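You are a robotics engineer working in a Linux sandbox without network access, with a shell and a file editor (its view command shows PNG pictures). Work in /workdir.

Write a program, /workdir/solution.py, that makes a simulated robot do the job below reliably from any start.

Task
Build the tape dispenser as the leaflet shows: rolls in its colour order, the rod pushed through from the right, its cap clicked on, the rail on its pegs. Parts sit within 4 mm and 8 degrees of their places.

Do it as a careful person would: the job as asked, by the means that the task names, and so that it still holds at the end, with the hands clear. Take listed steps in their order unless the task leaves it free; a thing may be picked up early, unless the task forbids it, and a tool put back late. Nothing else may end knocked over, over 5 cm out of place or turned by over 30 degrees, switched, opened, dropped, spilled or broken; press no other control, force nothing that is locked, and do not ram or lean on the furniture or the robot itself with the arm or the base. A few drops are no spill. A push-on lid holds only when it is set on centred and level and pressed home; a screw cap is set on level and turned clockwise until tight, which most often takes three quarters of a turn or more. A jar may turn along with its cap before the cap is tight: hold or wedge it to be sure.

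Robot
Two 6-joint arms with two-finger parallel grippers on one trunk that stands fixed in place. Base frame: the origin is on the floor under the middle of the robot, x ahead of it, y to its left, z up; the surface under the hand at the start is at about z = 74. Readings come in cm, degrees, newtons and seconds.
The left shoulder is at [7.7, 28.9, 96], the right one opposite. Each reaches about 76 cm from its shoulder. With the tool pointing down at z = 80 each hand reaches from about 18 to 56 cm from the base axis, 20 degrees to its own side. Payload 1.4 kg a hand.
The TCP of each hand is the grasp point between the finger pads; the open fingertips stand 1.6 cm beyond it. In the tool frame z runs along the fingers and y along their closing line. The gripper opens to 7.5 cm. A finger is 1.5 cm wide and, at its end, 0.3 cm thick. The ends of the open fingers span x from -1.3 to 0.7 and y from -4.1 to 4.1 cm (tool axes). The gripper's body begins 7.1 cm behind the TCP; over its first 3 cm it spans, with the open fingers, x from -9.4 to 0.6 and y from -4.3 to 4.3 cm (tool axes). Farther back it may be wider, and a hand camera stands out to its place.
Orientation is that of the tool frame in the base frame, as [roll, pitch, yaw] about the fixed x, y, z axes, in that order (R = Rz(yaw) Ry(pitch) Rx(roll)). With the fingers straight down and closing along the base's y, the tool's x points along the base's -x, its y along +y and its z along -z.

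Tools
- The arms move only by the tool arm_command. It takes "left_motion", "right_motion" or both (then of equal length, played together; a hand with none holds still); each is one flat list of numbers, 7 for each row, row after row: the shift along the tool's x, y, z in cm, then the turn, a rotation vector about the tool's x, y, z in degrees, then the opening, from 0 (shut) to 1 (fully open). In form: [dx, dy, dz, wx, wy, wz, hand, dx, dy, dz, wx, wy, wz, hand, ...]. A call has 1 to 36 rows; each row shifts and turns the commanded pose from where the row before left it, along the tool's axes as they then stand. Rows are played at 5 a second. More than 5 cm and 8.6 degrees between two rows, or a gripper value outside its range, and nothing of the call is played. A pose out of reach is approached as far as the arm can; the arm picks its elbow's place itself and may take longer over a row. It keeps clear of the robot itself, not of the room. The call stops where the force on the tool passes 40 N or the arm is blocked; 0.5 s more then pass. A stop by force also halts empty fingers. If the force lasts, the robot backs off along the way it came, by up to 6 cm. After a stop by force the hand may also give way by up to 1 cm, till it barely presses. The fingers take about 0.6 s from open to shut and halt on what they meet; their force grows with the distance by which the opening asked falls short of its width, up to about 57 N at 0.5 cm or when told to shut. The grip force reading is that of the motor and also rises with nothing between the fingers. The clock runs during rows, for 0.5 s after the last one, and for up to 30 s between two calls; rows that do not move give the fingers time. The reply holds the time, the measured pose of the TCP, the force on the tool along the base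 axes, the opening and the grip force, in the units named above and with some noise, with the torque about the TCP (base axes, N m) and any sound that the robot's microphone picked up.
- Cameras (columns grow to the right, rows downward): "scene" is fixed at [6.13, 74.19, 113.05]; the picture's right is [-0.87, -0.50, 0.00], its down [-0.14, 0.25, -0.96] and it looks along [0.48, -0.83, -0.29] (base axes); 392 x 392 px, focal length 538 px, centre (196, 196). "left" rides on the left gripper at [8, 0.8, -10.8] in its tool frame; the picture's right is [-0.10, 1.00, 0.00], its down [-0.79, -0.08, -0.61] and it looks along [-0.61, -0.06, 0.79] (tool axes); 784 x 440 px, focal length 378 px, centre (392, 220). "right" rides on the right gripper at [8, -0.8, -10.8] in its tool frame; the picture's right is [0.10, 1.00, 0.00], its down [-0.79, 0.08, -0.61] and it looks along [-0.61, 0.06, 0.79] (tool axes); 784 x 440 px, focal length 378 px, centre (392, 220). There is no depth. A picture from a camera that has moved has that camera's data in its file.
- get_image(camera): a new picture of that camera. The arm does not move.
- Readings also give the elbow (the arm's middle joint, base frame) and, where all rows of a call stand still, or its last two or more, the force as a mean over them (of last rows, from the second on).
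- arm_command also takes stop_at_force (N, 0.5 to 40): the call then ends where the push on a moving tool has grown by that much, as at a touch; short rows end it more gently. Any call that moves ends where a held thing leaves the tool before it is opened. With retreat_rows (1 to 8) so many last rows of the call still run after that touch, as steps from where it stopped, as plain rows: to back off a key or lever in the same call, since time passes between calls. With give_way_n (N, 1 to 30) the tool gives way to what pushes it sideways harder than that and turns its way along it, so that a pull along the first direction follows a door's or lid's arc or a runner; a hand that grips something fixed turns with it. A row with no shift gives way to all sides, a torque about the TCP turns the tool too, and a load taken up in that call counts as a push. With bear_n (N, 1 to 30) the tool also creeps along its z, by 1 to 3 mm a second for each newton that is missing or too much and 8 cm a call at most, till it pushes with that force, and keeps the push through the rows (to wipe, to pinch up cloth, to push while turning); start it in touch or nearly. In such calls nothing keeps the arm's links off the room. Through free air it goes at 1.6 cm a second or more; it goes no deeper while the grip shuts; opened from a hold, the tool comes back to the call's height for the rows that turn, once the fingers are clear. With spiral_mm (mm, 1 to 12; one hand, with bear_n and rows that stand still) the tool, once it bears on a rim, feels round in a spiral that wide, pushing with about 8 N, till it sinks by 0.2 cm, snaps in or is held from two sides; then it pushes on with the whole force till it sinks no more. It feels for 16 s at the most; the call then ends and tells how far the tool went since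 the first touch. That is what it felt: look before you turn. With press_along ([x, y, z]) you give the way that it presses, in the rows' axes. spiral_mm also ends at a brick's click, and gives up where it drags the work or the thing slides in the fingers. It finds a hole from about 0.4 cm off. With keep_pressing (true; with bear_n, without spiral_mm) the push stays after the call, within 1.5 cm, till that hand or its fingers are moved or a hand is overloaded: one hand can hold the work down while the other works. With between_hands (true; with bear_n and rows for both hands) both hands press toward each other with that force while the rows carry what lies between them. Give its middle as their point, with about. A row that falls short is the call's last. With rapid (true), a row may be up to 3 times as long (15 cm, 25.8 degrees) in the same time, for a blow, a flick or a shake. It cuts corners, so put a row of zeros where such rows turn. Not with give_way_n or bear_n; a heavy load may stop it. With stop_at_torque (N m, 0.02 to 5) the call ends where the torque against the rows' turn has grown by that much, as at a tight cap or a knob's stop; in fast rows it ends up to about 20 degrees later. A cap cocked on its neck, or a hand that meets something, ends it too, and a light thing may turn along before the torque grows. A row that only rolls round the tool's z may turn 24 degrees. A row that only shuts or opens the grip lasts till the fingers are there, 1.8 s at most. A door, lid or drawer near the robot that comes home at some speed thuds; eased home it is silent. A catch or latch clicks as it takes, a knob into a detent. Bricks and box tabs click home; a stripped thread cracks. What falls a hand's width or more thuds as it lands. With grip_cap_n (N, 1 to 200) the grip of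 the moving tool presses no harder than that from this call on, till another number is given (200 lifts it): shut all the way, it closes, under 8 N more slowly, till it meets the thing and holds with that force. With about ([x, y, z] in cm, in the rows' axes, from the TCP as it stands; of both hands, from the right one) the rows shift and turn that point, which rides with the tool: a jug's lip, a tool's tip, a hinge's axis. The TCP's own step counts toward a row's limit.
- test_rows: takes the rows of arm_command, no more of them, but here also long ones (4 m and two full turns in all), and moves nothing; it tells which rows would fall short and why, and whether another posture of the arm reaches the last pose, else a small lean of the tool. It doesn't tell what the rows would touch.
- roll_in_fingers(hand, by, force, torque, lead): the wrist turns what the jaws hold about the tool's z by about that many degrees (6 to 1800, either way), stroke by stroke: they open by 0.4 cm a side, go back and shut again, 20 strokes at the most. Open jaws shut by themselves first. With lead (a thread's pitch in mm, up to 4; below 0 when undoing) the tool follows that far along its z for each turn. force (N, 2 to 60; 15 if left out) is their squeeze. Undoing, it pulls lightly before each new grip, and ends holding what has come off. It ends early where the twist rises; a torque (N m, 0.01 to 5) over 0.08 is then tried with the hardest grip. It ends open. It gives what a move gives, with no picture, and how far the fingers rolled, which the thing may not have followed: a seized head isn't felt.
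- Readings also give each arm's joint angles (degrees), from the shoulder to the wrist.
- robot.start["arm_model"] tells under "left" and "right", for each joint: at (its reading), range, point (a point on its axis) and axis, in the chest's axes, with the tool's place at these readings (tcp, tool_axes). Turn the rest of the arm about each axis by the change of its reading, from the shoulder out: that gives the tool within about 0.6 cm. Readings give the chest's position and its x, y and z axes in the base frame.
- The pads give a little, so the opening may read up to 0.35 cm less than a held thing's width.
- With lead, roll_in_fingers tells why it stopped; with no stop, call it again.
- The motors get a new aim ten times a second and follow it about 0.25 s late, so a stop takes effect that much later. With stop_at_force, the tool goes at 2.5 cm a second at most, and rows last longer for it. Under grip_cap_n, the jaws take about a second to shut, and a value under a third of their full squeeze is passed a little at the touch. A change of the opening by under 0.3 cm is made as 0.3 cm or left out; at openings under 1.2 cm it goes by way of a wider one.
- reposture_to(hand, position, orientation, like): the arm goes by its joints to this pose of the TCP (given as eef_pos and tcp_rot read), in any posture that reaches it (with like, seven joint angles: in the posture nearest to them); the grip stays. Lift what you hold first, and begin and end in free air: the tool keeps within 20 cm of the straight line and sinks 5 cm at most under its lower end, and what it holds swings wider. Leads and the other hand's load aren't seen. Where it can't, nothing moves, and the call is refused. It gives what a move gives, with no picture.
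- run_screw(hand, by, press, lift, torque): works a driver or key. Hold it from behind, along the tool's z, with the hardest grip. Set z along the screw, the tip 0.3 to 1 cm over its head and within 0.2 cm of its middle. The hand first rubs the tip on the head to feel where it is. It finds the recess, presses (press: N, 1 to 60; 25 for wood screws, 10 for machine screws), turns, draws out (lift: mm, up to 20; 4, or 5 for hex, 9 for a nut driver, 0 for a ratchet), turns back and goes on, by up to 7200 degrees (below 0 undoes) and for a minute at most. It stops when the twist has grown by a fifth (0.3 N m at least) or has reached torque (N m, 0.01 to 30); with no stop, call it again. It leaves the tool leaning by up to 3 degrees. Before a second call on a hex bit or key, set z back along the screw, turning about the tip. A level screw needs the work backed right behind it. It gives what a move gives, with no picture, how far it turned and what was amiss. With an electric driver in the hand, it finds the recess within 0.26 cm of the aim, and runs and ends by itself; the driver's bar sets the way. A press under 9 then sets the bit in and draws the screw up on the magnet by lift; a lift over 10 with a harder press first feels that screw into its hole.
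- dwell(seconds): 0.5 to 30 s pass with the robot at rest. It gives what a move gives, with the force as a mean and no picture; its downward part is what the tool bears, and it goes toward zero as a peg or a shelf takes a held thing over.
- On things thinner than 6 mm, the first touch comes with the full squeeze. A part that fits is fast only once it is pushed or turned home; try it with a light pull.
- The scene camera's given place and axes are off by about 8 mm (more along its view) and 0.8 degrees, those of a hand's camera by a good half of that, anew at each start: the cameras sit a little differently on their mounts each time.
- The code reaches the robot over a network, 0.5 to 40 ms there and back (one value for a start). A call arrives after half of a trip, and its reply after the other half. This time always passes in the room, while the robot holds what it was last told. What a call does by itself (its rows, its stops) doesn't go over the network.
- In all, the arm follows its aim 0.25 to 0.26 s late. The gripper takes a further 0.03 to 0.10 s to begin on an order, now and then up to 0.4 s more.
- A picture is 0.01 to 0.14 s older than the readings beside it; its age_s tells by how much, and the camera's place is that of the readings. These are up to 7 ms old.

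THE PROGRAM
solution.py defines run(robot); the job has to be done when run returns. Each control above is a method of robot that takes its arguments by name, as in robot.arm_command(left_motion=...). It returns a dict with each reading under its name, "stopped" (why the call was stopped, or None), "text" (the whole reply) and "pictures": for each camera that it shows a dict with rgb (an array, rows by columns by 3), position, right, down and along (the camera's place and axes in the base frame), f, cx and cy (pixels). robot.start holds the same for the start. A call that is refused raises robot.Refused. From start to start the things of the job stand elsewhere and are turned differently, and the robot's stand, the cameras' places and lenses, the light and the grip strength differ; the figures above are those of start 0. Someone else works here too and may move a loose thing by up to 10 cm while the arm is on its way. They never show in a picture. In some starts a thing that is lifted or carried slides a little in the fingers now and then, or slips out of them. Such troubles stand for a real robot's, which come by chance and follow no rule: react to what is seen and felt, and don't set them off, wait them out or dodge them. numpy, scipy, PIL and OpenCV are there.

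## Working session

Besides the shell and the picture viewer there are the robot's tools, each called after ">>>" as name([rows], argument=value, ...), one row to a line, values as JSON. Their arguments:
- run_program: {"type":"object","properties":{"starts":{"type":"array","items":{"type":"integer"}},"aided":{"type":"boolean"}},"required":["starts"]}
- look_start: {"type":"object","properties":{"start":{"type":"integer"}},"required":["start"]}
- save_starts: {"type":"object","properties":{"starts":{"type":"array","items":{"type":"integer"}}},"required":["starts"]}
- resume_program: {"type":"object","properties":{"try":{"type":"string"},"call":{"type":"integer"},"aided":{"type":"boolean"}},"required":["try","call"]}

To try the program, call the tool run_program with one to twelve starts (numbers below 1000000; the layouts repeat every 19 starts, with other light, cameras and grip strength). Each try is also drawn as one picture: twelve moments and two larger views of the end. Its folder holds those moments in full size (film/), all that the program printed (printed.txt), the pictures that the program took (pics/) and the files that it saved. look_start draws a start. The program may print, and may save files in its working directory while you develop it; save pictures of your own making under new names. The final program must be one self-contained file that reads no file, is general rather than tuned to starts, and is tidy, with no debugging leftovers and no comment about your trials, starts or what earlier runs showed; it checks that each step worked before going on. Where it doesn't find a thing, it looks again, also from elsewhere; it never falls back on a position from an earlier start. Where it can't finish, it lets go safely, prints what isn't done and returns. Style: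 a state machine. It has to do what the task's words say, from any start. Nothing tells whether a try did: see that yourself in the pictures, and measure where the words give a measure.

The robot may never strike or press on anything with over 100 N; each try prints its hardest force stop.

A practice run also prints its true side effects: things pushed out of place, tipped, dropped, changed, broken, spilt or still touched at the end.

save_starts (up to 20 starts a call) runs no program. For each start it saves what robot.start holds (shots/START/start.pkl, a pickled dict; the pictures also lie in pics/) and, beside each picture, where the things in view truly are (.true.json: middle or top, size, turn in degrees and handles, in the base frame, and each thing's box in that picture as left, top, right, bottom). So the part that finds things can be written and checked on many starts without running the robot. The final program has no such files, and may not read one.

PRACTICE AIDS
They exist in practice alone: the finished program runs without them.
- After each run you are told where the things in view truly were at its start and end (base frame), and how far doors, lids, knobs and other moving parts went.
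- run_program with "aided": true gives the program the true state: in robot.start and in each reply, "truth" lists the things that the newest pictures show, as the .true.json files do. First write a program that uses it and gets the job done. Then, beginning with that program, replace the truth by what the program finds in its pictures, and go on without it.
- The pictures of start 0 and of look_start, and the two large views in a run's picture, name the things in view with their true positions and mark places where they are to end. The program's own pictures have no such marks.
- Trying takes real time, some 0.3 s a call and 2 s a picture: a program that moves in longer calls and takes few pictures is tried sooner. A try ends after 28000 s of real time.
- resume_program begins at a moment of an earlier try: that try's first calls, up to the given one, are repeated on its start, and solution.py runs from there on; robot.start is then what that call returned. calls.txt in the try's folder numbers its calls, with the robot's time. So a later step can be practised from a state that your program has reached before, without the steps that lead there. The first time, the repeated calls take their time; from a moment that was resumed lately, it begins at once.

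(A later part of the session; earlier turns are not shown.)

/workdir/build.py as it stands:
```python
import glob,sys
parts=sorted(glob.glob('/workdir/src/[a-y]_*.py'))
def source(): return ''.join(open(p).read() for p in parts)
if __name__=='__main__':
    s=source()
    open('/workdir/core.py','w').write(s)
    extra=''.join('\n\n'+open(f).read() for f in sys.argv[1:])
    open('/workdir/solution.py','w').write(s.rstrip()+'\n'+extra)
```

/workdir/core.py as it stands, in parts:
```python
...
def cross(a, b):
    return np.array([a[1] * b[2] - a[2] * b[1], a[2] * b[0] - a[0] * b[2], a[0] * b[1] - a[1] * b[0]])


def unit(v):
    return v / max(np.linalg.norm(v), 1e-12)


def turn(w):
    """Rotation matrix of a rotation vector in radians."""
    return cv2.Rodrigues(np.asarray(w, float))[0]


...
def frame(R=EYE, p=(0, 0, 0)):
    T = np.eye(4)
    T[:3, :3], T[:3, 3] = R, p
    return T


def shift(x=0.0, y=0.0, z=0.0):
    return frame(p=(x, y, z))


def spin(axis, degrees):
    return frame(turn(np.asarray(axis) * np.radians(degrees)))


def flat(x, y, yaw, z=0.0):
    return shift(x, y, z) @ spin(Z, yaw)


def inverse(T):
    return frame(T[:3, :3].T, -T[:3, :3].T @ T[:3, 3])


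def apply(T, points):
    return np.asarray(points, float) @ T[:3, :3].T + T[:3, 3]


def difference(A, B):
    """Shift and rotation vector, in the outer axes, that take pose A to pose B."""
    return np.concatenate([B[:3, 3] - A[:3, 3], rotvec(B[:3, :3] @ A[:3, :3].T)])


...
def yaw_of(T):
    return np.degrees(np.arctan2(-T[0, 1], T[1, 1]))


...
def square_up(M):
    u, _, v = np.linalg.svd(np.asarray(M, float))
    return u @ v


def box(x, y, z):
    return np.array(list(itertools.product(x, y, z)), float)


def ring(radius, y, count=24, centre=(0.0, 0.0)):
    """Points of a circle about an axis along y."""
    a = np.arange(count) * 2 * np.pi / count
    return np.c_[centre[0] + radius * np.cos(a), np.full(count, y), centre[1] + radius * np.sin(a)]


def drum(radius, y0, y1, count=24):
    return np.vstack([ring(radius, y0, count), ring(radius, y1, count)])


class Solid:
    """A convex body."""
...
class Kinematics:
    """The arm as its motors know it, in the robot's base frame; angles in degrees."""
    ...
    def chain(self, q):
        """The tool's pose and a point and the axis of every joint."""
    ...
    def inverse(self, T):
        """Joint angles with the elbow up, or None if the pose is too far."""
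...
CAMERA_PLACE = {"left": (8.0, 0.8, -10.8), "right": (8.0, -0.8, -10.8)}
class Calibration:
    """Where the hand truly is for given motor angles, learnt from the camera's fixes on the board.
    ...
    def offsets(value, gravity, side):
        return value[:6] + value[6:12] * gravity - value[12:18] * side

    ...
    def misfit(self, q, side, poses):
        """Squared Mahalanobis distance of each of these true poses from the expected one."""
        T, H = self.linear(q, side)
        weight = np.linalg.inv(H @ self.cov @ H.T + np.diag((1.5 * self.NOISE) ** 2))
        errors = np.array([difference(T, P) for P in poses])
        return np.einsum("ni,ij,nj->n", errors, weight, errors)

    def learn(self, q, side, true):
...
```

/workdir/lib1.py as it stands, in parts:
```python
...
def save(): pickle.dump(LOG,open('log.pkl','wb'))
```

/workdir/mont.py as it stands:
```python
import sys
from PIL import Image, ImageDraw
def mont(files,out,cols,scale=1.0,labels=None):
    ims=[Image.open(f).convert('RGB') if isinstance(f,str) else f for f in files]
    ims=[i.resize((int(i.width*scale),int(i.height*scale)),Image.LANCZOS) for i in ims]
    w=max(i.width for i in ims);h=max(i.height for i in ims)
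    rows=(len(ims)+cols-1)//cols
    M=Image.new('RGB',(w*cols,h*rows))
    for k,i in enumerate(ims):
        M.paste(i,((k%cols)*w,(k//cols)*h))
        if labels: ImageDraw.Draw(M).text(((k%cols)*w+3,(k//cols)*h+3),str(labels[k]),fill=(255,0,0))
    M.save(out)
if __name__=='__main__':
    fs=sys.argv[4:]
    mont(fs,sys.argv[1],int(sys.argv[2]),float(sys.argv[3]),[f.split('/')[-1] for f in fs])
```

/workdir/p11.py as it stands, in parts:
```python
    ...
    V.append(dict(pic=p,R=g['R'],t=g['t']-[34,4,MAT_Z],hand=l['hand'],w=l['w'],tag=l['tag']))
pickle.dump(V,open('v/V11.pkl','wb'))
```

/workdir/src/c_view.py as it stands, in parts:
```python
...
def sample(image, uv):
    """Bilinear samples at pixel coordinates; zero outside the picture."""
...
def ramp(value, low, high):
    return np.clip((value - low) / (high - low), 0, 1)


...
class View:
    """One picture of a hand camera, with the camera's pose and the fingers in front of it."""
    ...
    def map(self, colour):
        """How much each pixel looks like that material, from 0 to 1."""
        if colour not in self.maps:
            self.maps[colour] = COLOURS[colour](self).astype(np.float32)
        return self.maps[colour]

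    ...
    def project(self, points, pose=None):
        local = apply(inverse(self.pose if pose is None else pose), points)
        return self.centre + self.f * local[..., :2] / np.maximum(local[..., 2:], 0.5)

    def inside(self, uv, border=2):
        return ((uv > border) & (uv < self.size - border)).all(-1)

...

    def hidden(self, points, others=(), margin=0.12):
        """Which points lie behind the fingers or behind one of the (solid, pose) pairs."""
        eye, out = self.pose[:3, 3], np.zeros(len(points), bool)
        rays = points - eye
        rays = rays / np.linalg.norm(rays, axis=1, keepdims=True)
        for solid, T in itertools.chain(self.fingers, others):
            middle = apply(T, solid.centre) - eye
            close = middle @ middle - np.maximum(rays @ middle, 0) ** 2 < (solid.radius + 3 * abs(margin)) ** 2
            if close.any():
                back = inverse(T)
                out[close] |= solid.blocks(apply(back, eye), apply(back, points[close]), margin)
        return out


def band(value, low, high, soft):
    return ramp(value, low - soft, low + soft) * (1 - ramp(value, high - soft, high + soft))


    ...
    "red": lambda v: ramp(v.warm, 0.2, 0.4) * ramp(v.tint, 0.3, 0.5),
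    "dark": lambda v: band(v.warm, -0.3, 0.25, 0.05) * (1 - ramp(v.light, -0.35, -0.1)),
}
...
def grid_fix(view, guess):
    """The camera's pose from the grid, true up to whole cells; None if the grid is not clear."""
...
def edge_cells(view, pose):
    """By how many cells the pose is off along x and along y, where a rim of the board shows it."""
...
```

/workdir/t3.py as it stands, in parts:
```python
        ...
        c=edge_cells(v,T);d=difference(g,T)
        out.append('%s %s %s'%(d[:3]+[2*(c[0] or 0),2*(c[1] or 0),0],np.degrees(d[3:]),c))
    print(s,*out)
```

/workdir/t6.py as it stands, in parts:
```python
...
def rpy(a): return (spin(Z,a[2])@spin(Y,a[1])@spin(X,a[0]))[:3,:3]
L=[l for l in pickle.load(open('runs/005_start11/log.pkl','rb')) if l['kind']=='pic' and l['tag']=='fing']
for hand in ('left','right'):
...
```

```bash
cd /workdir && cat > src/d_fit.py <<'E'
# ---------------------------------------------------------------- fitting outlines

def along_path(points, spacing):
    """Evenly spaced points of a polyline, with its direction at each."""
    points = np.asarray(points, float)
    steps = np.diff(points, axis=0)
    lengths = np.maximum(np.linalg.norm(steps, axis=1), 1e-9)
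    ends = np.cumsum(lengths)
    count = max(int(ends[-1] / spacing), 1)
    at = (np.arange(count) + 0.5) * ends[-1] / count
    i = np.searchsorted(ends, at)
    directions = steps[i] / lengths[i, None]
    return points[i + 1] - directions * (ends[i] - at)[:, None], directions


def closed(points):
    return np.vstack([points, points[:1]])


class Shape:
    """A rigid part: convex bodies, and borders of its faces that show as edges.

    A border is a polyline and its face's normal; the face lies to the left of it.
    """

    def __init__(self, colour, bodies, outlined=(), borders=(), spacing=0.3):
        self.colour, self.spacing = colour, spacing
        self.solids = [Solid(points) for points in bodies]
        self.outlined = [self.solids[i] for i in outlined]
        self.points = np.vstack([solid.points for solid in self.solids])
        self.borders = np.zeros((0, 4, 3))
        for path, normal in borders:
            points, directions = along_path(path, spacing)
            normals = np.tile(np.asarray(normal, float), (len(points), 1))
            self.borders = np.vstack([self.borders, np.stack([points, directions, np.cross(normals, directions), normals], 1)])

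    def at(self, pose):
        return [(solid, pose) for solid in self.solids]

    def edges(self, view, pose, others):
        """Visible edge points in the part's frame, their outward picture normals, and which are outlines."""
        eye = apply(inverse(pose), view.pose[:3, 3])
        sight = eye - self.borders[:, 0]
        facing = (sight * self.borders[:, 3]).sum(1) > 0.15 * np.linalg.norm(sight, axis=1)
        rows = [self.borders[facing, :3]]
        for solid in self.outlined:
            hull = cv2.convexHull(view.project(apply(pose, solid.points)).astype(np.float32), returnPoints=False).ravel()
            if len(hull) > 2:
                points, directions = along_path(closed(solid.points[hull]), self.spacing)
                rows.append(np.stack([points, directions, solid.centre - points], 1))
        points, directions, inward = np.vstack(rows).transpose(1, 0, 2)
        outline = np.arange(len(points)) >= len(rows[0])
        uv, ahead, within = (view.project(apply(pose, points + 0.01 * d)) for d in (0, directions, inward))
        normals = (ahead - uv)[:, ::-1] * [1, -1]
        normals /= np.maximum(np.linalg.norm(normals, axis=1, keepdims=True), 1e-9)
        normals *= -np.sign(((within - uv) * normals).sum(1, keepdims=True))
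        keep = view.inside(uv, 6) & (apply(inverse(view.pose) @ pose, points)[:, 2] > 2)
        if keep.any():
            world = apply(pose, points[keep])
            keep[keep] = ~view.hidden(world, others) & ~view.hidden(world, self.at(pose), -0.03, fingers=False)
        return points[keep], normals[keep], outline[keep]


def edge_candidates(view, colour, uv, normals, outline, reach):
    """Offsets along the normals at which the picture has an edge of that material, and their scores."""
    t = np.arange(-reach - 4, reach + 5)
    line = uv[:, None] + t[:, None] * normals[:, None]
    beside = 1.2 * normals[:, None, ::-1] * [1, -1]
    rgb = sum(sample(view.rgb, line + k * beside) for k in (-1, 0, 1)) / 3
    material, n = sample(view.map(colour), line), len(t)

    def moved(values, *offsets):
        return sum(values[:, 4 + k:n - 4 + k] for k in offsets) / len(offsets)

    slope = np.zeros(rgb.shape[:2])
    slope[:, 1:-1] = np.linalg.norm(rgb[:, 2:] - rgb[:, :-2], axis=2)
    before, here, after = (moved(slope, k) for k in (-1, 0, 1))
    step = np.linalg.norm(moved(rgb, 2, 3) - moved(rgb, -2, -3), axis=2)
    contrast = np.minimum(2 * here, step) / (moved(rgb, 0).mean(2) + 40)
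    score = contrast ** 2 / (contrast ** 2 + 0.2 ** 2) * (0.15 + 0.85 * moved(material, -3, -4))
    score *= 1 - 0.5 * outline[:, None] * moved(material, 3, 4)
    score *= (here >= before) & (here > after) & view.inside(line[:, 4:-4], 5)
    return t[4:-4] + 0.5 * (after - before) / np.maximum(2 * here - before - after, 1e-6).clip(np.abs(after - before)), score


class Fit:
    """The pose at which a shape's edges match the pictures best, near an expected pose.

    The spread holds the expected error along (cm) and about (degrees) the shape's own axes.
    """

    def __init__(self, shape, expected, spread, views, others=()):
        self.shape, self.views, self.others, self.expected = shape, views, others, expected
        self.scale = np.r_[spread[:3], np.radians(spread[3:])]
        self.pose, self.state = expected, np.zeros(6)
        self.support, self.count, self.error = 0.0, 0, np.asarray(spread, float)
        if self.measure(None):
            self.guess()
            self.refine((3, 2))
        if self.measure(6):
            self.refine((2, 1.3, 1))
        if self.measure(4):
            self.refine((1, 0.8, 0.8))
            self.judge()

    def measure(self, reach):
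        found = []
        for view in self.views:
            points, normals, outline = self.shape.edges(view, self.pose, self.others)
            if len(points):
                T = inverse(view.pose) @ self.pose
                local = apply(T, points)
                pull = np.c_[normals, -(normals * local[:, :2]).sum(1) / local[:, 2]] * view.f / local[:, 2:] @ T[:3, :3]
                J = np.c_[pull, np.cross(points, pull)] * self.scale
                found.append((view, view.project(apply(self.pose, points)), normals, outline, J))
        if sum(len(f[1]) for f in found) < 8:
            return False
        self.J, self.step = np.vstack([f[4] for f in found]), np.zeros(6)
        self.reach = reach or int(np.clip(2.5 * np.percentile(np.linalg.norm(self.J, axis=1), 80), 6, 45))
        candidates = [edge_candidates(f[0], self.shape.colour, *f[1:4], self.reach) for f in found]
        self.offsets, self.scores = (np.vstack(c) for c in zip(*candidates))
        return True

    def guess(self):
        """Random search over the whole spread, narrowing round the best matches."""
        random, few = np.random.default_rng(0), slice(None, None, 1 + len(self.J) // 250)
        J, scores, rows = self.J[few], self.scores[few], np.arange(len(self.J[few]))
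        best, width = np.zeros((1, 6)), 1.2
        for blur in (self.reach / 7, self.reach / 12, self.reach / 20, 0):
            blur = max(blur, 1.2)
            shifts = np.arange(-int(2.5 * blur), int(2.5 * blur) + 1)
            padded = np.pad(scores, ((0, 0), (len(shifts), len(shifts))))
            profile = np.max([np.roll(padded, k, 1) * np.exp(-0.5 * (k / blur) ** 2) for k in shifts], axis=0)
            tried = np.vstack([best, best[random.integers(len(best), size=1500)] + width * random.normal(size=(1500, 6))])
            tried *= self.scale > 0
            columns = np.rint(tried @ J.T + self.reach + len(shifts)).astype(int).clip(0, profile.shape[1] - 1)
            merit = profile[rows, columns].mean(1) - 0.006 * (tried ** 2).sum(1)
            best, width = tried[np.argsort(-merit)[:12]], width / 2.5
        self.step = best[0]

    def matches(self, width):
        misses = self.offsets - (self.J @ self.step)[:, None]
        value = self.scores * np.exp(-0.5 * (misses / width) ** 2)
        rows, best = np.arange(len(value)), value.argmax(1)
        return self.offsets[rows, best], value[rows, best]

    def refine(self, widths):
        for width in widths:
            targets, weights = self.matches(width)
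            weighted = self.J.T * weights * 0.5
            self.information = weighted @ self.J + np.eye(6)
            self.step = np.linalg.solve(self.information, weighted @ targets - self.state)
        move = self.step * self.scale
        self.pose, self.state = self.pose @ frame(turn(move[3:]), move[:3]), self.state + self.step

    def judge(self):
        self.count, self.support = len(self.J), float((self.matches(1.2)[1] > 0.2).mean())
        error = np.sqrt(np.diag(np.linalg.inv(self.information))) * self.scale
        self.error = np.r_[error[:3], np.degrees(error[3:])]


E
python3 - <<'E'
s=open('/workdir/src/c_view.py').read()
s=s.replace("def hidden(self, points, others=(), margin=0.12):","def hidden(self, points, others=(), margin=0.12, fingers=True):")
s=s.replace("itertools.chain(self.fingers, others)","itertools.chain(self.fingers if fingers else (), others)")
open('/workdir/src/c_view.py','w').write(s)
E
cat > dbg.py <<'E'
from core import *
from PIL import Image
from mont import mont
import pickle,json
np.set_printoptions(precision=2,suppress=True,linewidth=200)
def rpy(a): return (spin(Z,a[2])@spin(Y,a[1])@spin(X,a[0]))[:3,:3]
def overlay(view,items,zoom=2,crop=None,others=(),pad=25):
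    im=cv2.resize(view.raw.astype(np.uint8),None,fx=zoom,fy=zoom,interpolation=cv2.INTER_CUBIC)
    allp=[]
    for shape,pose in items:
        p,n,o=shape.edges(view,pose,others)
        if not len(p): continue
        uv=view.project(apply(pose,p));allp.append(uv)
        off,sc=edge_candidates(view,shape.colour,uv,n,o,4)
        val=(sc*np.exp(-.5*(off/1.2)**2)).max(1)
        for q,w in zip(uv,val):
            cv2.circle(im,(int(round((q[0]*zoom-.5)*16)),int(round((q[1]*zoom-.5)*16))),20,(0,255,0) if w>0.2 else (255,0,255),-1,cv2.LINE_AA,4)
    if crop is True and allp:
        a=np.vstack(allp);lo=np.maximum(a.min(0)-pad,0);hi=a.max(0)+pad;crop=(*lo,*hi)
    if crop is not None and crop is not True:
        x0,y0,x1,y1=[int(c*zoom) for c in crop];im=im[y0:y1,x0:x1]
    return Image.fromarray(im)
def finger_shape(width,outer,inner,tip):
    b=[]
    for s in (1,-1):
        o=np.array(outer)*[1,s,1]+[0,s*width/2,0];i=np.array(inner)*[1,s,1]+[0,s*width/2,0];t=np.array(tip)*[1,s,1]+[0,s*width/2,0]
        b+= [(o[::-s],X),(i[::s],-s*Y),(t[::s],X)]
    return Shape('dark',[box((0,.1),(0,.1),(-30,-29))],borders=b,spacing=0.15)
E
python3 build.py; cat > t7.py <<'E'
from dbg import *
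outer=[(0.65,0.3,1.35),(0.65,0.36,0.8),(0.65,0.6,-0.3),(0.65,0.73,-1.0),(0.65,0.95,-1.7),(0.65,1.4,-2.7),(0.65,1.8,-3.7),(0.65,2.2,-4.7),(0.65,2.42,-5.2)]
inner=[(0.05,0,1.5),(-0.6,0.03,1.4),(-1.0,0.05,1.0),(-1.45,0.06,0.47),(-2.1,0.08,-0.15),(-2.65,0.11,-0.85),(-3.3,0.15,-1.5),(-4.0,0.2,-2.35)]
tip=[(0.65,0.25,1.58),(0.65,0.05,1.58)]
def nominal(hand):
    s=1 if hand=='left' else -1
    al=unit(np.array([-0.61,-0.06*s,0.79]));r=unit(np.array([-0.10*s,1,0]));return frame(square_up(np.array([r,np.cross(al,r),al]).T),CAMERA_PLACE[hand])
ims=[];R=[]
for s in range(19):
    st=pickle.load(open(f'shots/{s}/start.pkl','rb'))
    for h in ('left','right'):
        v=View(st['pictures'][h]);tool=frame(rpy(st[h+'_tcp_rot']),st[h+'_eef_pos']);C=inverse(tool)@v.given
        v.pose=C
        sh=finger_shape(7.5,outer,inner,tip)
        f=Fit(sh,np.eye(4),[.45,.45,.45,.4,.4,.4],[v])
        d=difference(np.eye(4),f.pose);R.append(d)
        if s<8: print(s,h,C[:3,3],d[:3],np.degrees(d[3:]),'%.2f'%f.support,f.count,f.error)
        if s in (0,3,13): ims.append(overlay(v,[(sh,f.pose)],2,(130,130,620,360)))
R=np.array(R);print(R.mean(0),R.std(0),np.degrees(R[:,3:].std(0)))
mont(ims,'v/a.png',2)
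E
python3 t7.py
```

```text
0 left [  7.9    0.8  -10.79] [ 0.24 -0.19  0.27] [ 0.22 -0.23  0.  ] 0.99 170 [0.01 0.02 0.03 0.19 0.18 0.31]
0 right [  7.93  -0.89 -10.94] [-0.41  0.07  0.98] [ 0.24  0.01 -0.18] 0.98 170 [0.01 0.02 0.03 0.18 0.2  0.3 ]
1 left [  8.04   0.83 -10.8 ] [-0.32 -0.24  0.62] [ 0.1  -0.22  0.03] 0.62 170 [0.02 0.02 0.06 0.23 0.28 0.33]
1 right [  7.95  -0.67 -10.95] [ 0.16 -0.31  0.26] [-0.11  0.19 -0.  ] 0.73 170 [0.02 0.02 0.05 0.21 0.23 0.33]
2 left [  8.05   0.79 -10.82] [-0.05 -0.08 -0.43] [-0.12 -0.1   0.18] 0.99 170 [0.01 0.02 0.03 0.16 0.2  0.3 ]
2 right [  8.01  -0.68 -10.97] [ 0.88  0.1  -0.69] [ 0.08  0.39 -0.12] 0.99 170 [0.01 0.02 0.03 0.18 0.17 0.3 ]
3 left [  8.01   0.7  -10.82] [-0.58 -0.23  0.35] [0.2  0.17 0.04] 0.99 170 [0.02 0.02 0.04 0.17 0.22 0.31]
3 right [  8.09  -0.73 -10.93] [0.05 0.69 0.71] [-0.03  0.14 -0.13] 0.94 170 [0.02 0.02 0.05 0.19 0.2  0.32]
4 left [  8.     0.69 -10.85] [-0.76 -0.05  0.86] [-0.19  0.19  0.19] 0.99 170 [0.02 0.02 0.04 0.17 0.22 0.31]
4 right [  8.16  -0.78 -10.99] [-0.44 -0.27  0.53] [ 0.33 -0.24 -0.21] 0.98 170 [0.01 0.02 0.04 0.17 0.21 0.31]
5 left [  8.02   0.7  -10.82] [0.05 0.28 0.11] [-0.01  0.28 -0.01] 0.98 170 [0.01 0.02 0.03 0.17 0.19 0.3 ]
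5 right [  8.16  -0.79 -10.96] [-0.36  0.16  0.08] [-0.16  0.37 -0.04] 0.98 170 [0.01 0.02 0.03 0.15 0.21 0.29]
6 left [  7.98   0.66 -10.81] [ 0.13 -0.06  0.09] [-0.37  0.23  0.22] 0.85 170 [0.01 0.02 0.04 0.19 0.2  0.31]
6 right [  8.15  -0.82 -10.98] [-0.    0.27 -0.25] [ 0.29  0.23 -0.23] 0.99 170 [0.01 0.02 0.03 0.16 0.19 0.29]
7 left [  7.99   0.69 -10.85] [ 0.47 -0.01  0.36] [-0.07  0.54  0.12] 0.98 170 [0.01 0.02 0.04 0.19 0.19 0.31]
7 right [  8.11  -0.8  -10.96] [ 0.02 -0.28  0.07] [0.08 0.14 0.01] 0.99 170 [0.01 0.02 0.03 0.17 0.19 0.3 ]
[-0.1  -0.03  0.15  0.    0.    0.  ] [0.41 0.33 0.46 0.   0.   0.  ] [0.22 0.22 0.12]
```

View /workdir/v/a.png

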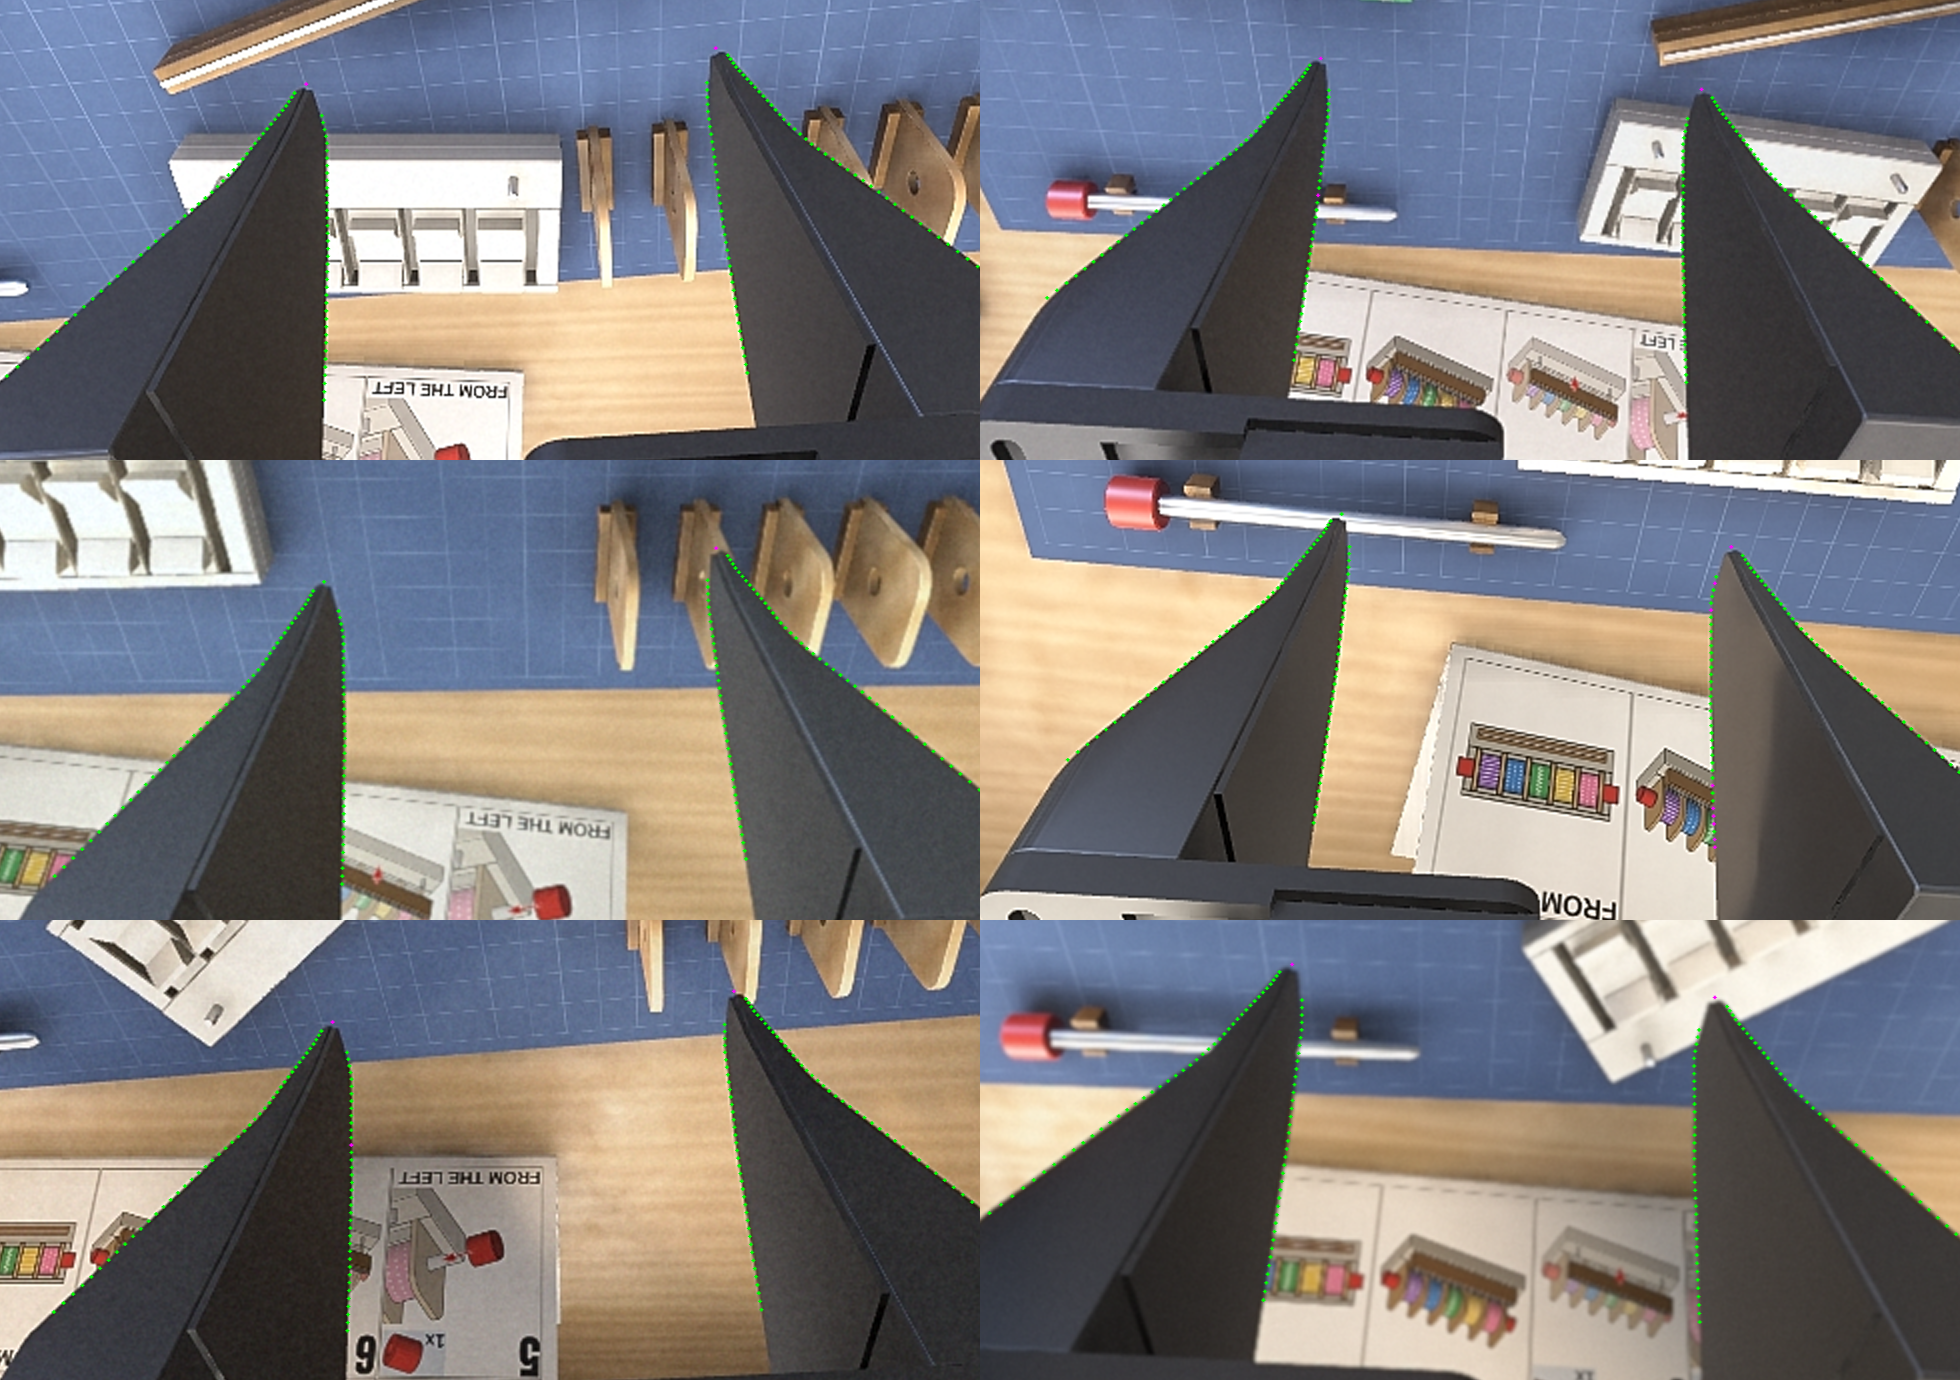

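```bash
cd /workdir && python3 - <<'E'
s=open('/workdir/src/c_view.py').read()
s=s.replace('''"dark": lambda v: band(v.warm, -0.3, 0.25, 0.05) * (1 - ramp(v.light, -0.35, -0.1)),''','''"dark": lambda v: band(v.warm, -0.33, 0.33, 0.05) * (1 - ramp(v.light, 0.0, 0.25)),''')
open('/workdir/src/c_view.py','w').write(s)
E
cat > src/e_parts.py <<'E'
# ---------------------------------------------------------------- the hand and the parts

OPEN = 7.5
FINGER_BACK = [(0.57, 0.3, 1.45), (0.57, 0.36, 0.92), (0.57, 0.6, -0.18), (0.57, 0.73, -0.88), (0.57, 0.95, -1.58),
               (0.57, 1.4, -2.58), (0.57, 1.8, -3.58), (0.57, 2.2, -4.58), (0.57, 2.42, -5.08)]
FINGER_BLADE = [(-0.68, 0.03, 1.5), (-1.08, 0.05, 1.12), (-1.53, 0.06, 0.59), (-2.18, 0.08, -0.03),
                (-2.73, 0.11, -0.73), (-3.38, 0.15, -1.38), (-4.08, 0.2, -2.23)]
FINGER = [[(x, y, z) for z, far, thick in levels for x, y in ((0.6, 0), (0.6, thick), (far, 0), (far, 0.3))]
          for levels in ([(1.6, -0.55, 0.3), (-1.2, -3.3, 0.8)], [(-1.2, -3.3, 0.8), (-5.2, -7.0, 2.5), (-7.1, -9.4, 2.6)])]
FINGER_SOLIDS = {side: [Solid(np.array(points) * [1, side, 1]) for points in FINGER] for side in (1, -1)}
PALM = Solid(box((-9.4, 0.65), (-6.4, 6.4), (-10.5, -6.1)))


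def hand_solids(tool, width):
    fingers = [(solid, tool @ shift(y=side * width / 2)) for side in (1, -1) for solid in FINGER_SOLIDS[side]]
    return fingers + [(PALM, tool)]


def finger_outline(width):
    borders = []
    for side in (1, -1):
        back, blade = (np.array(path) * [1, side, 1] + side * width / 2 * Y for path in (FINGER_BACK, FINGER_BLADE))
        borders += [(back[::-side], X), (blade[::side], -side * Y)]
    return Shape("dark", [PALM.points - 9 * Z], borders=borders, spacing=0.15)


E
python3 build.py; cat > prep2.py <<'E'
from dbg import *
def load(run,centre):
    L=[l for l in pickle.load(open(run+'/log.pkl','rb')) if l['kind']=='pic']
    st=pickle.load(open('shots/%s/start.pkl'%run.split('start')[1],'rb'))
    out=[];mount={};cal={}
    for l in L:
        v=View(l['pic']);h=l['hand'];read=frame(l['R'],l['p'])
        if h not in mount:
            v.pose=inverse(read)@v.given
            f=Fit(finger_outline(l['w']),np.eye(4),[.45,.45,.45,.4,.4,.4],[v]);mount[h]=inverse(f.pose)@v.pose
            cal[h]=Calibration(Kinematics(st,h),(*centre,74.8));print(h,mount[h][:3,3],f.support)
        c=cal[h];g=c.pose(l['q'],0)@mount[h]
        T=grid_fix(v,g)
        if T is None: v.pose=g;note='none'
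        else:
            cells=edge_cells(v,T)
            cand=[shift(2*i,2*j)@T for i in (-1,0,1) for j in (-1,0,1) if cells[0] in (None,i) and cells[1] in (None,j)] or [T]
            m=c.misfit(l['q'],0,[P@inverse(mount[h]) for P in cand]);T=cand[m.argmin()]
            v.pose=T;v.fixed=True;note='%s %s %s'%(cells,np.sort(m)[:2],difference(g,T)[:3])
            c.learn(l['q'],0,T@inverse(mount[h]))
        v.tool=v.pose@inverse(mount[h]);v.fingers=hand_solids(v.tool,l['w']);v.tag=l['tag'];v.maps={}
        out.append(v);print(len(out)-1,l['tag'],note)
    return out
if __name__=='__main__':
    V=load('runs/005_start11',(33.3,4.5));pickle.dump(V,open('v/V11.pkl','wb'))
E
python3 prep2.py
```

```text
left [  8.12   1.31 -10.56] 1.0
0 base [0, None] [0.69 1.45] [0.37 0.81 0.23]
1 base [0, None] [ 0.61 68.02] [-0.06 -0.09  0.04]
2 base [0, None] [ 1.62 75.63] [ 0.14  0.03 -0.11]
3 base [0, None] [ 1.49 75.85] [ 0.05 -0.   -0.03]
4 base [0, None] [  1.1  101.99] [-0.16 -0.13 -0.03]
5 base [0, None] [ 2.78 95.73] [ 0.03  0.16 -0.05]
6 base [0, None] [  1.98 100.25] [ 0.02 -0.21  0.14]
7 base [0, None] [  1.39 108.82] [-0.02  0.14 -0.16]
8 base [0, None] [  2.26 103.21] [-0.12 -0.03  0.09]
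9 base [0, None] [  0.98 109.43] [-0.09  0.05  0.  ]
10 base [0, None] [  1.26 104.85] [-0.02 -0.02 -0.1 ]
11 base [0, None] [ 3.71 93.74] [-0.04  0.17 -0.1 ]
12 div [0, None] [ 7.03 93.78] [-0.23 -0.08  0.02]
13 div [0, 0] [6.54] [0.06 0.07 0.21]
14 div [0, 0] [6.17] [0.2  0.13 0.15]
15 cap [0, None] [  1.2  107.15] [-0.03 -0.02  0.06]
16 cap [0, 0] [2.24] [0.05 0.14 0.16]
17 rail [0, None] [  0.59 105.88] [0.08 0.01 0.05]
18 rail [0, None] [  1.74 110.14] [-0.02 -0.08  0.07]
right [  8.22  -0.28 -10.65] 0.9873417721518988
19 roll [0, 0] [4.5] [-0.84  0.9  -0.57]
20 roll [0, 0] [1.03] [-0.08 -0.16 -0.02]
21 rod [0, None] [ 4.36 21.42] [-0.25  0.31 -0.05]
22 rod [0, None] [ 0.22 95.58] [ 0.14 -0.06  0.12]
23 rod [0, None] [ 1.01 92.56] [-0.01  0.17  0.05]
24 fing [0, 0] [0.31] [ 0.09 -0.03 -0.02]
25 fing [0, 0] [2.89] [ 0.01 -0.04  0.08]
26 fing [0, 0] [0.19] [-0.01  0.    0.  ]
27 fing [0, 0] [2.37] [0.01 0.01 0.  ]
28 fing [0, 0] [0.12] [0.   0.01 0.  ]
29 fing [0, 0] [1.94] [-0.01 -0.01 -0.  ]
30 fing [0, 0] [0.06] [-0.03 -0.   -0.02]
31 fing [0, 0] [1.68] [-0.  0.  0.]
32 fing [0, 0] [0.16] [ 0.01 -0.02 -0.  ]
33 fing [0, 0] [0.97] [-0.03  0.01 -0.01]
```

```bash
cd /workdir && python3 -c "
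from dbg import *
V=pickle.load(open('v/V11.pkl','rb'))
a=overlay(V[10],[],3,(150,0,500,260));b=overlay(V[11],[],3,(220,0,520,370));c=overlay(V[3],[],3,(330,0,640,200));d=overlay(V[5],[],3,(250,0,500,280))
M=Image.new('RGB',(1950,1700));M.paste(a,(0,0));M.paste(b,(1050,0));M.paste(c,(0,790));M.paste(d.crop((0,250,750,840)),(1050,1110));M.save('v/a.png')
"
```

```text
(no output)
```

View /workdir/v/a.png

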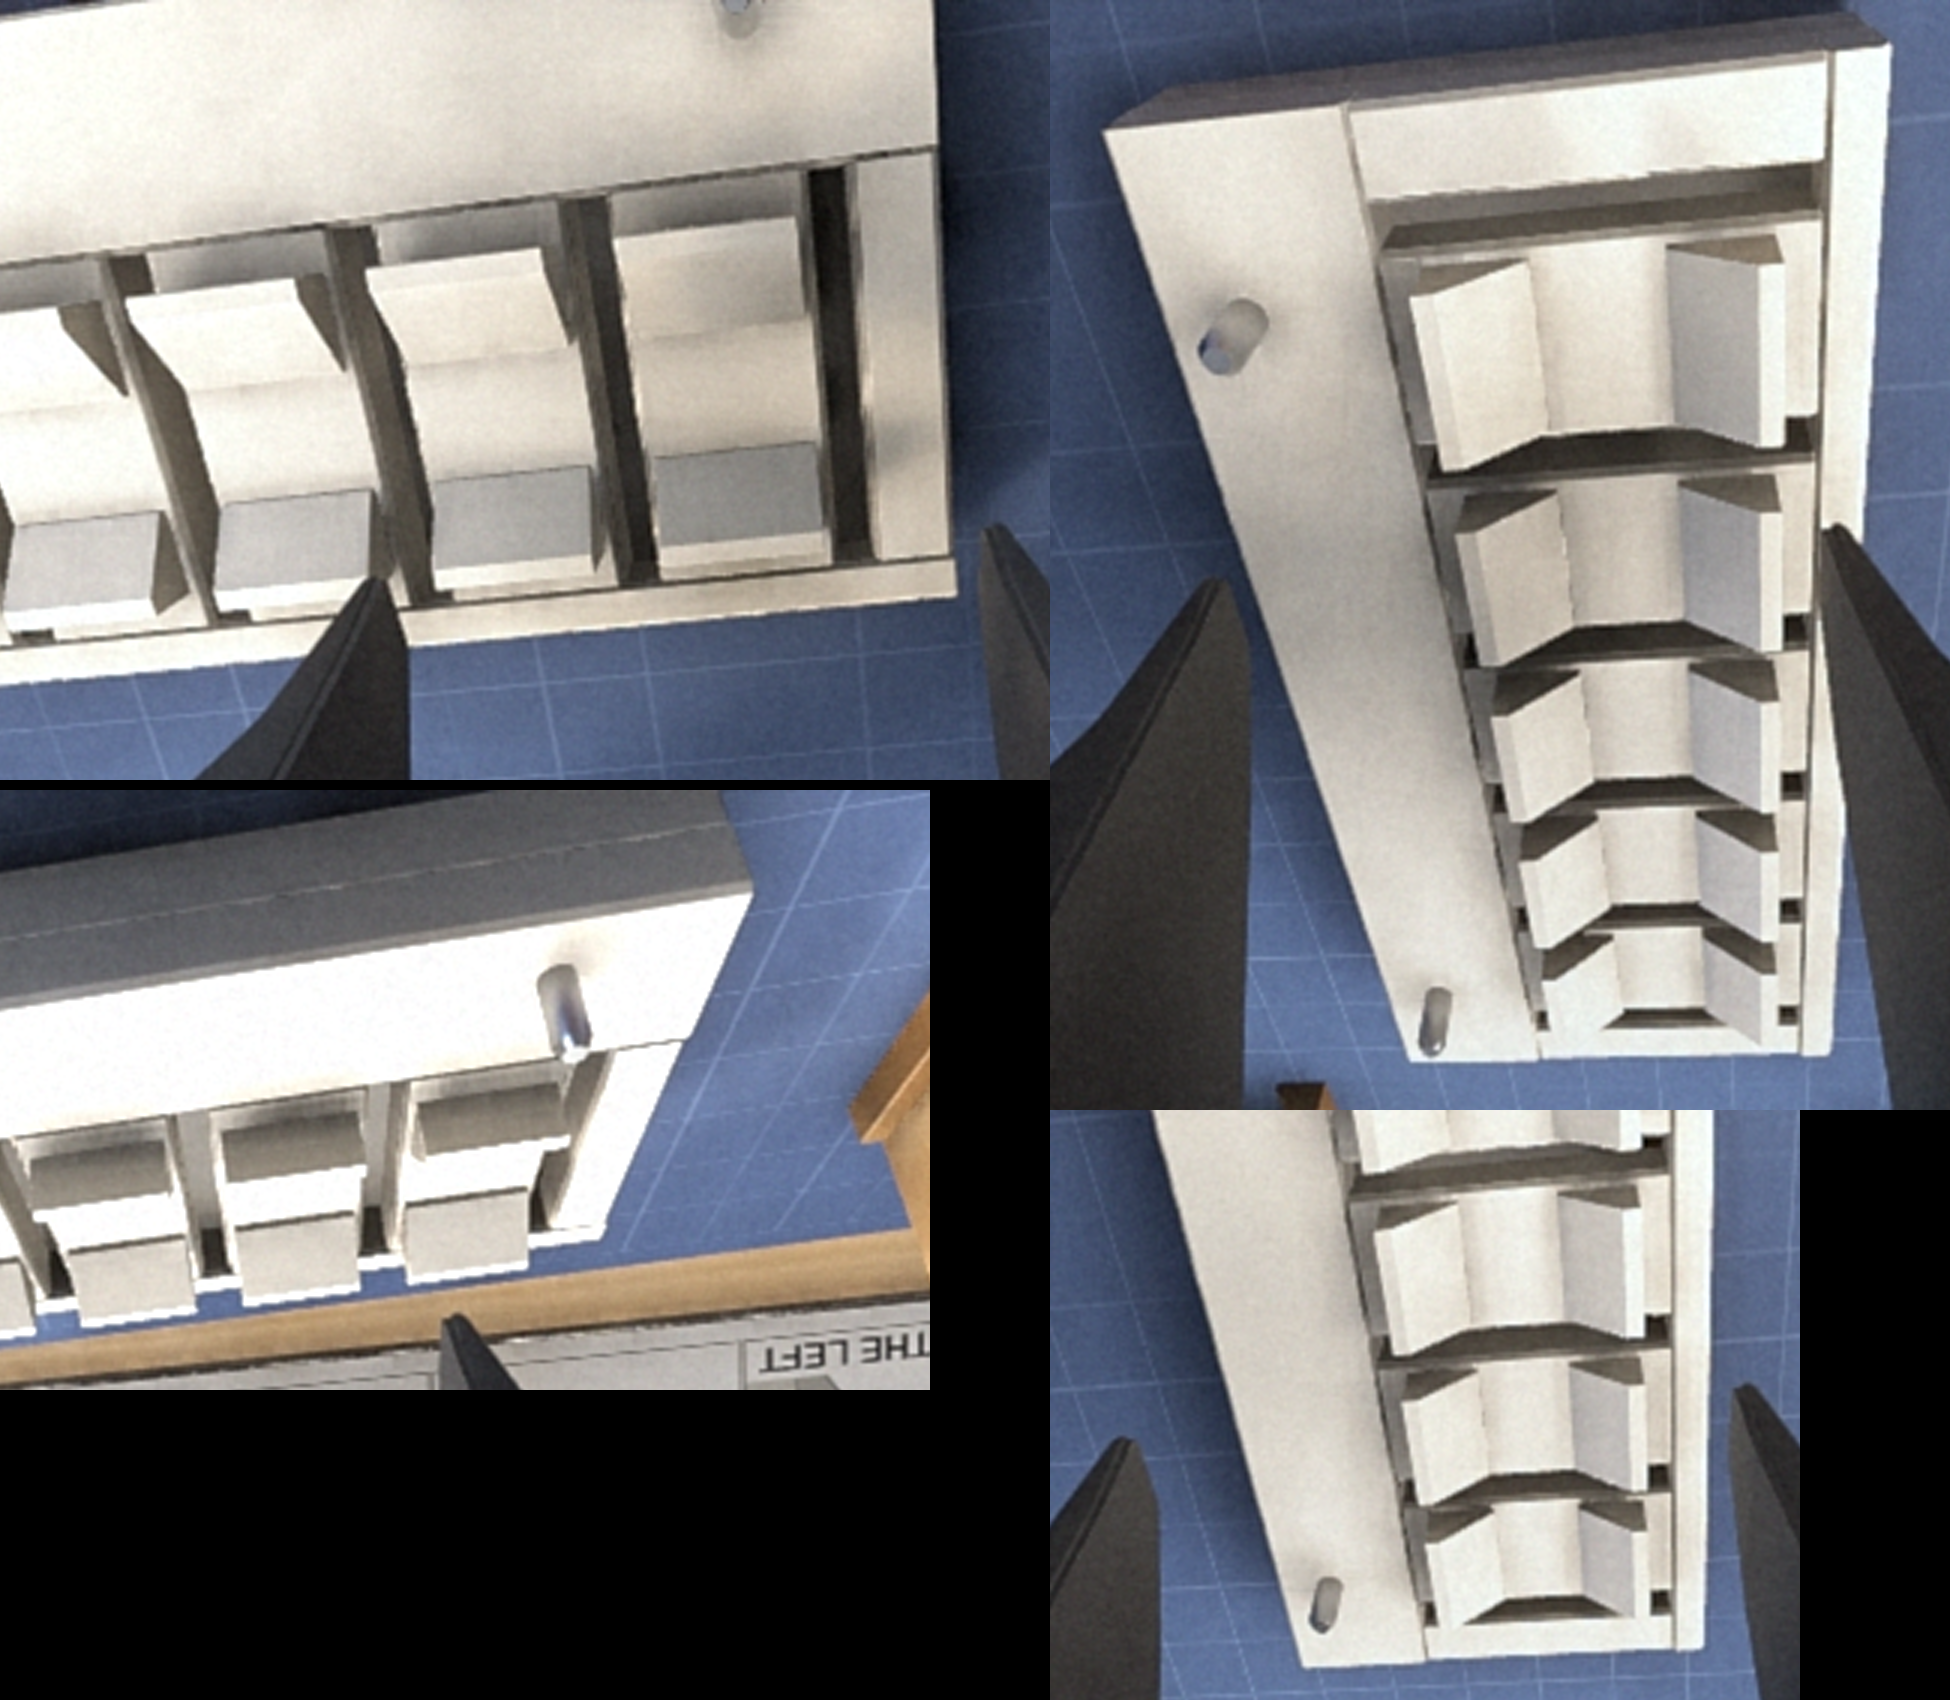

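```bash
cd /workdir && cat > dims.py <<'E'
from dbg import *
import sys
def score(shape,pose,views,others=(),w=0.9):
    t=n=0
    for v in views:
        p,nn,o=shape.edges(v,pose,others)
        if len(p):
            off,sc=edge_candidates(v,shape.colour,v.project(apply(pose,p)),nn,o,3)
            t+=(sc*np.exp(-.5*(off/w)**2)).max(1).sum();n+=len(p)
    return t/max(n,1)
def tune(make,P,pose,views,spread,keys=None,others=(),steps=(0.08,0.04,0.02,0.01)):
    P=dict(P)
    for st in steps:
        if spread is not None: pose=Fit(make(P),pose,spread,views,others).pose
        w=max(0.8,st*20)
        best=score(make(P),pose,views,others,w)
        for k in keys or P:
            for sg in (1,-1):
                while True:
                    Q=dict(P);Q[k]+=sg*st;s=score(make(Q),pose,views,others,w)
                    if s<=best: break
                    best,P=s,Q
    print({k:round(v,2) for k,v in P.items()},'%.3f'%best,pose[:3,3],'%.2f'%yaw_of(pose))
    return P,pose
def rect(x0,x1,y0,y1,z): return closed(np.array([(x0,y0,z),(x1,y0,z),(x1,y1,z),(x0,y1,z)],float))
E
cat > t8.py <<'E'
from dims import *
V=pickle.load(open('v/V11.pkl','rb'));B=V[:12]
def m1(P): return Shape('white',[box((-P['a'],P['a']),(-P['b'],P['b']),(0,P['h']))],borders=[(rect(-P['a'],P['a'],-P['b'],P['b'],P['h']),Z)])
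f=Fit(m1(dict(a=4.8,b=10,h=2.6)),flat(5.3,1.5,0),[.5,.5,0,0,0,3],B);print(f.pose[:3,3],yaw_of(f.pose),f.support,f.error)
P,pose=tune(m1,dict(a=4.8,b=10,h=2.6),f.pose,B,[.1,.1,0,0,0,.5])
H=P['h']
def wings(P):
    out=[]
    for k in range(5):
        y=(k-2)*P['pitch']
        for s in (1,-1):
            prof=[(P['i'],H),(P['t'],H+P['th']),(P['o'],H+P['oh']),(P['o']-P['oh'],H)]
            out.append([(P['c']+s*x,y+d,z) for x,z in prof for d in (-P['w'],P['w'])])
    return out
def m2(P):
    b=[]
    for k in range(5):
        y=(k-2)*P['pitch']
        for s in (1,-1):
            A=np.array([P['c']+s*P['i'],0,H]);Bq=np.array([P['c']+s*P['t'],0,H+P['th']]);C=np.array([P['c']+s*P['o'],0,H+P['oh']])
            for a,c in((A,Bq),(Bq,C)):
                n=unit(np.cross(c-a,Y))*s
                pts=np.array([a+(y-P['w'])*Y,c+(y-P['w'])*Y,c+(y+P['w'])*Y,a+(y+P['w'])*Y])
                b.append((closed(pts[::s]),n))
    return Shape('white',[box((-4.8,4.8),(-10,10),(0,H))]+wings(P),borders=b,spacing=0.2)
P2,_=tune(m2,dict(pitch=3.4,w=1.25,c=1.2,i=0.9,t=2.15,th=1.25,o=2.45,oh=0.95),pose,B[1::2],None,steps=(.06,.03,.015))
def m3(P):
    b=[]
    for k in range(6):
        y=(k-2.5)*3.4
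        b+=[([(0.4,y+P['s'],H),(2.0,y+P['s'],H)],Z),([(2.0,y-P['s'],H),(0.4,y-P['s'],H)],Z)]
    b+=[([(P['f'],-8.7,H),(P['f'],8.7,H)],Z),([(P['k'],8.7,H),(P['k'],-8.7,H)],Z)]
    return Shape('white',[box((-4.8,4.8),(-10,10),(0,H))]+wings(P2),borders=b,spacing=0.2)
P3,_=tune(m3,dict(s=0.42,f=-1.7,k=4.1),pose,B,None)
def m4(P):
    pegs=[apply(shift(P['x'],s*P['y'])@spin(X,90),np.vstack([drum(P['r'],H,P['top']-P['c']),ring(P['r2'],P['top'])])) for s in (1,-1)]
    return Shape('thing',pegs,outlined=(0,1),spacing=0.08)
P4,_=tune(m4,dict(x=-3.4,y=7.2,r=0.3,top=4.1,c=0.25,r2=0.15),pose,B,None)
mont([overlay(v,[(m(Pp),pose) for m,Pp in((m1,P),(m2,P2),(m3,P3),(m4,P4))],3,c) for v,c in((V[9],(0,0,330,260)),(V[11],(220,0,520,300)))],'v/a.png',2)
pickle.dump(pose,open('v/base11.pkl','wb'))
E
time python3 t8.py
```

```text
[5.3  1.47 0.  ] -0.04194192918873457 0.967391304347826 [0.   0.   0.   0.   0.   0.03]
{'a': 4.8, 'b': 10.02, 'h': 2.57} 0.682 [5.3  1.46 0.  ] -0.04
{'pitch': 3.43, 'w': 1.22, 'c': 1.29, 'i': 0.8, 't': 2.19, 'th': 1.28, 'o': 2.47, 'oh': 0.92} 0.316 [5.3  1.46 0.  ] -0.04
{'s': 0.33, 'f': -1.75, 'k': 4.18} 0.613 [5.3  1.46 0.  ] -0.04
{'x': -3.62, 'y': 7.52, 'r': 0.28, 'top': 4.13, 'c': 0.26, 'r2': 0.13} 0.333 [5.3  1.46 0.  ] -0.04
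real	0m4.678s
user	0m4.850s
sys	0m0.527s
```

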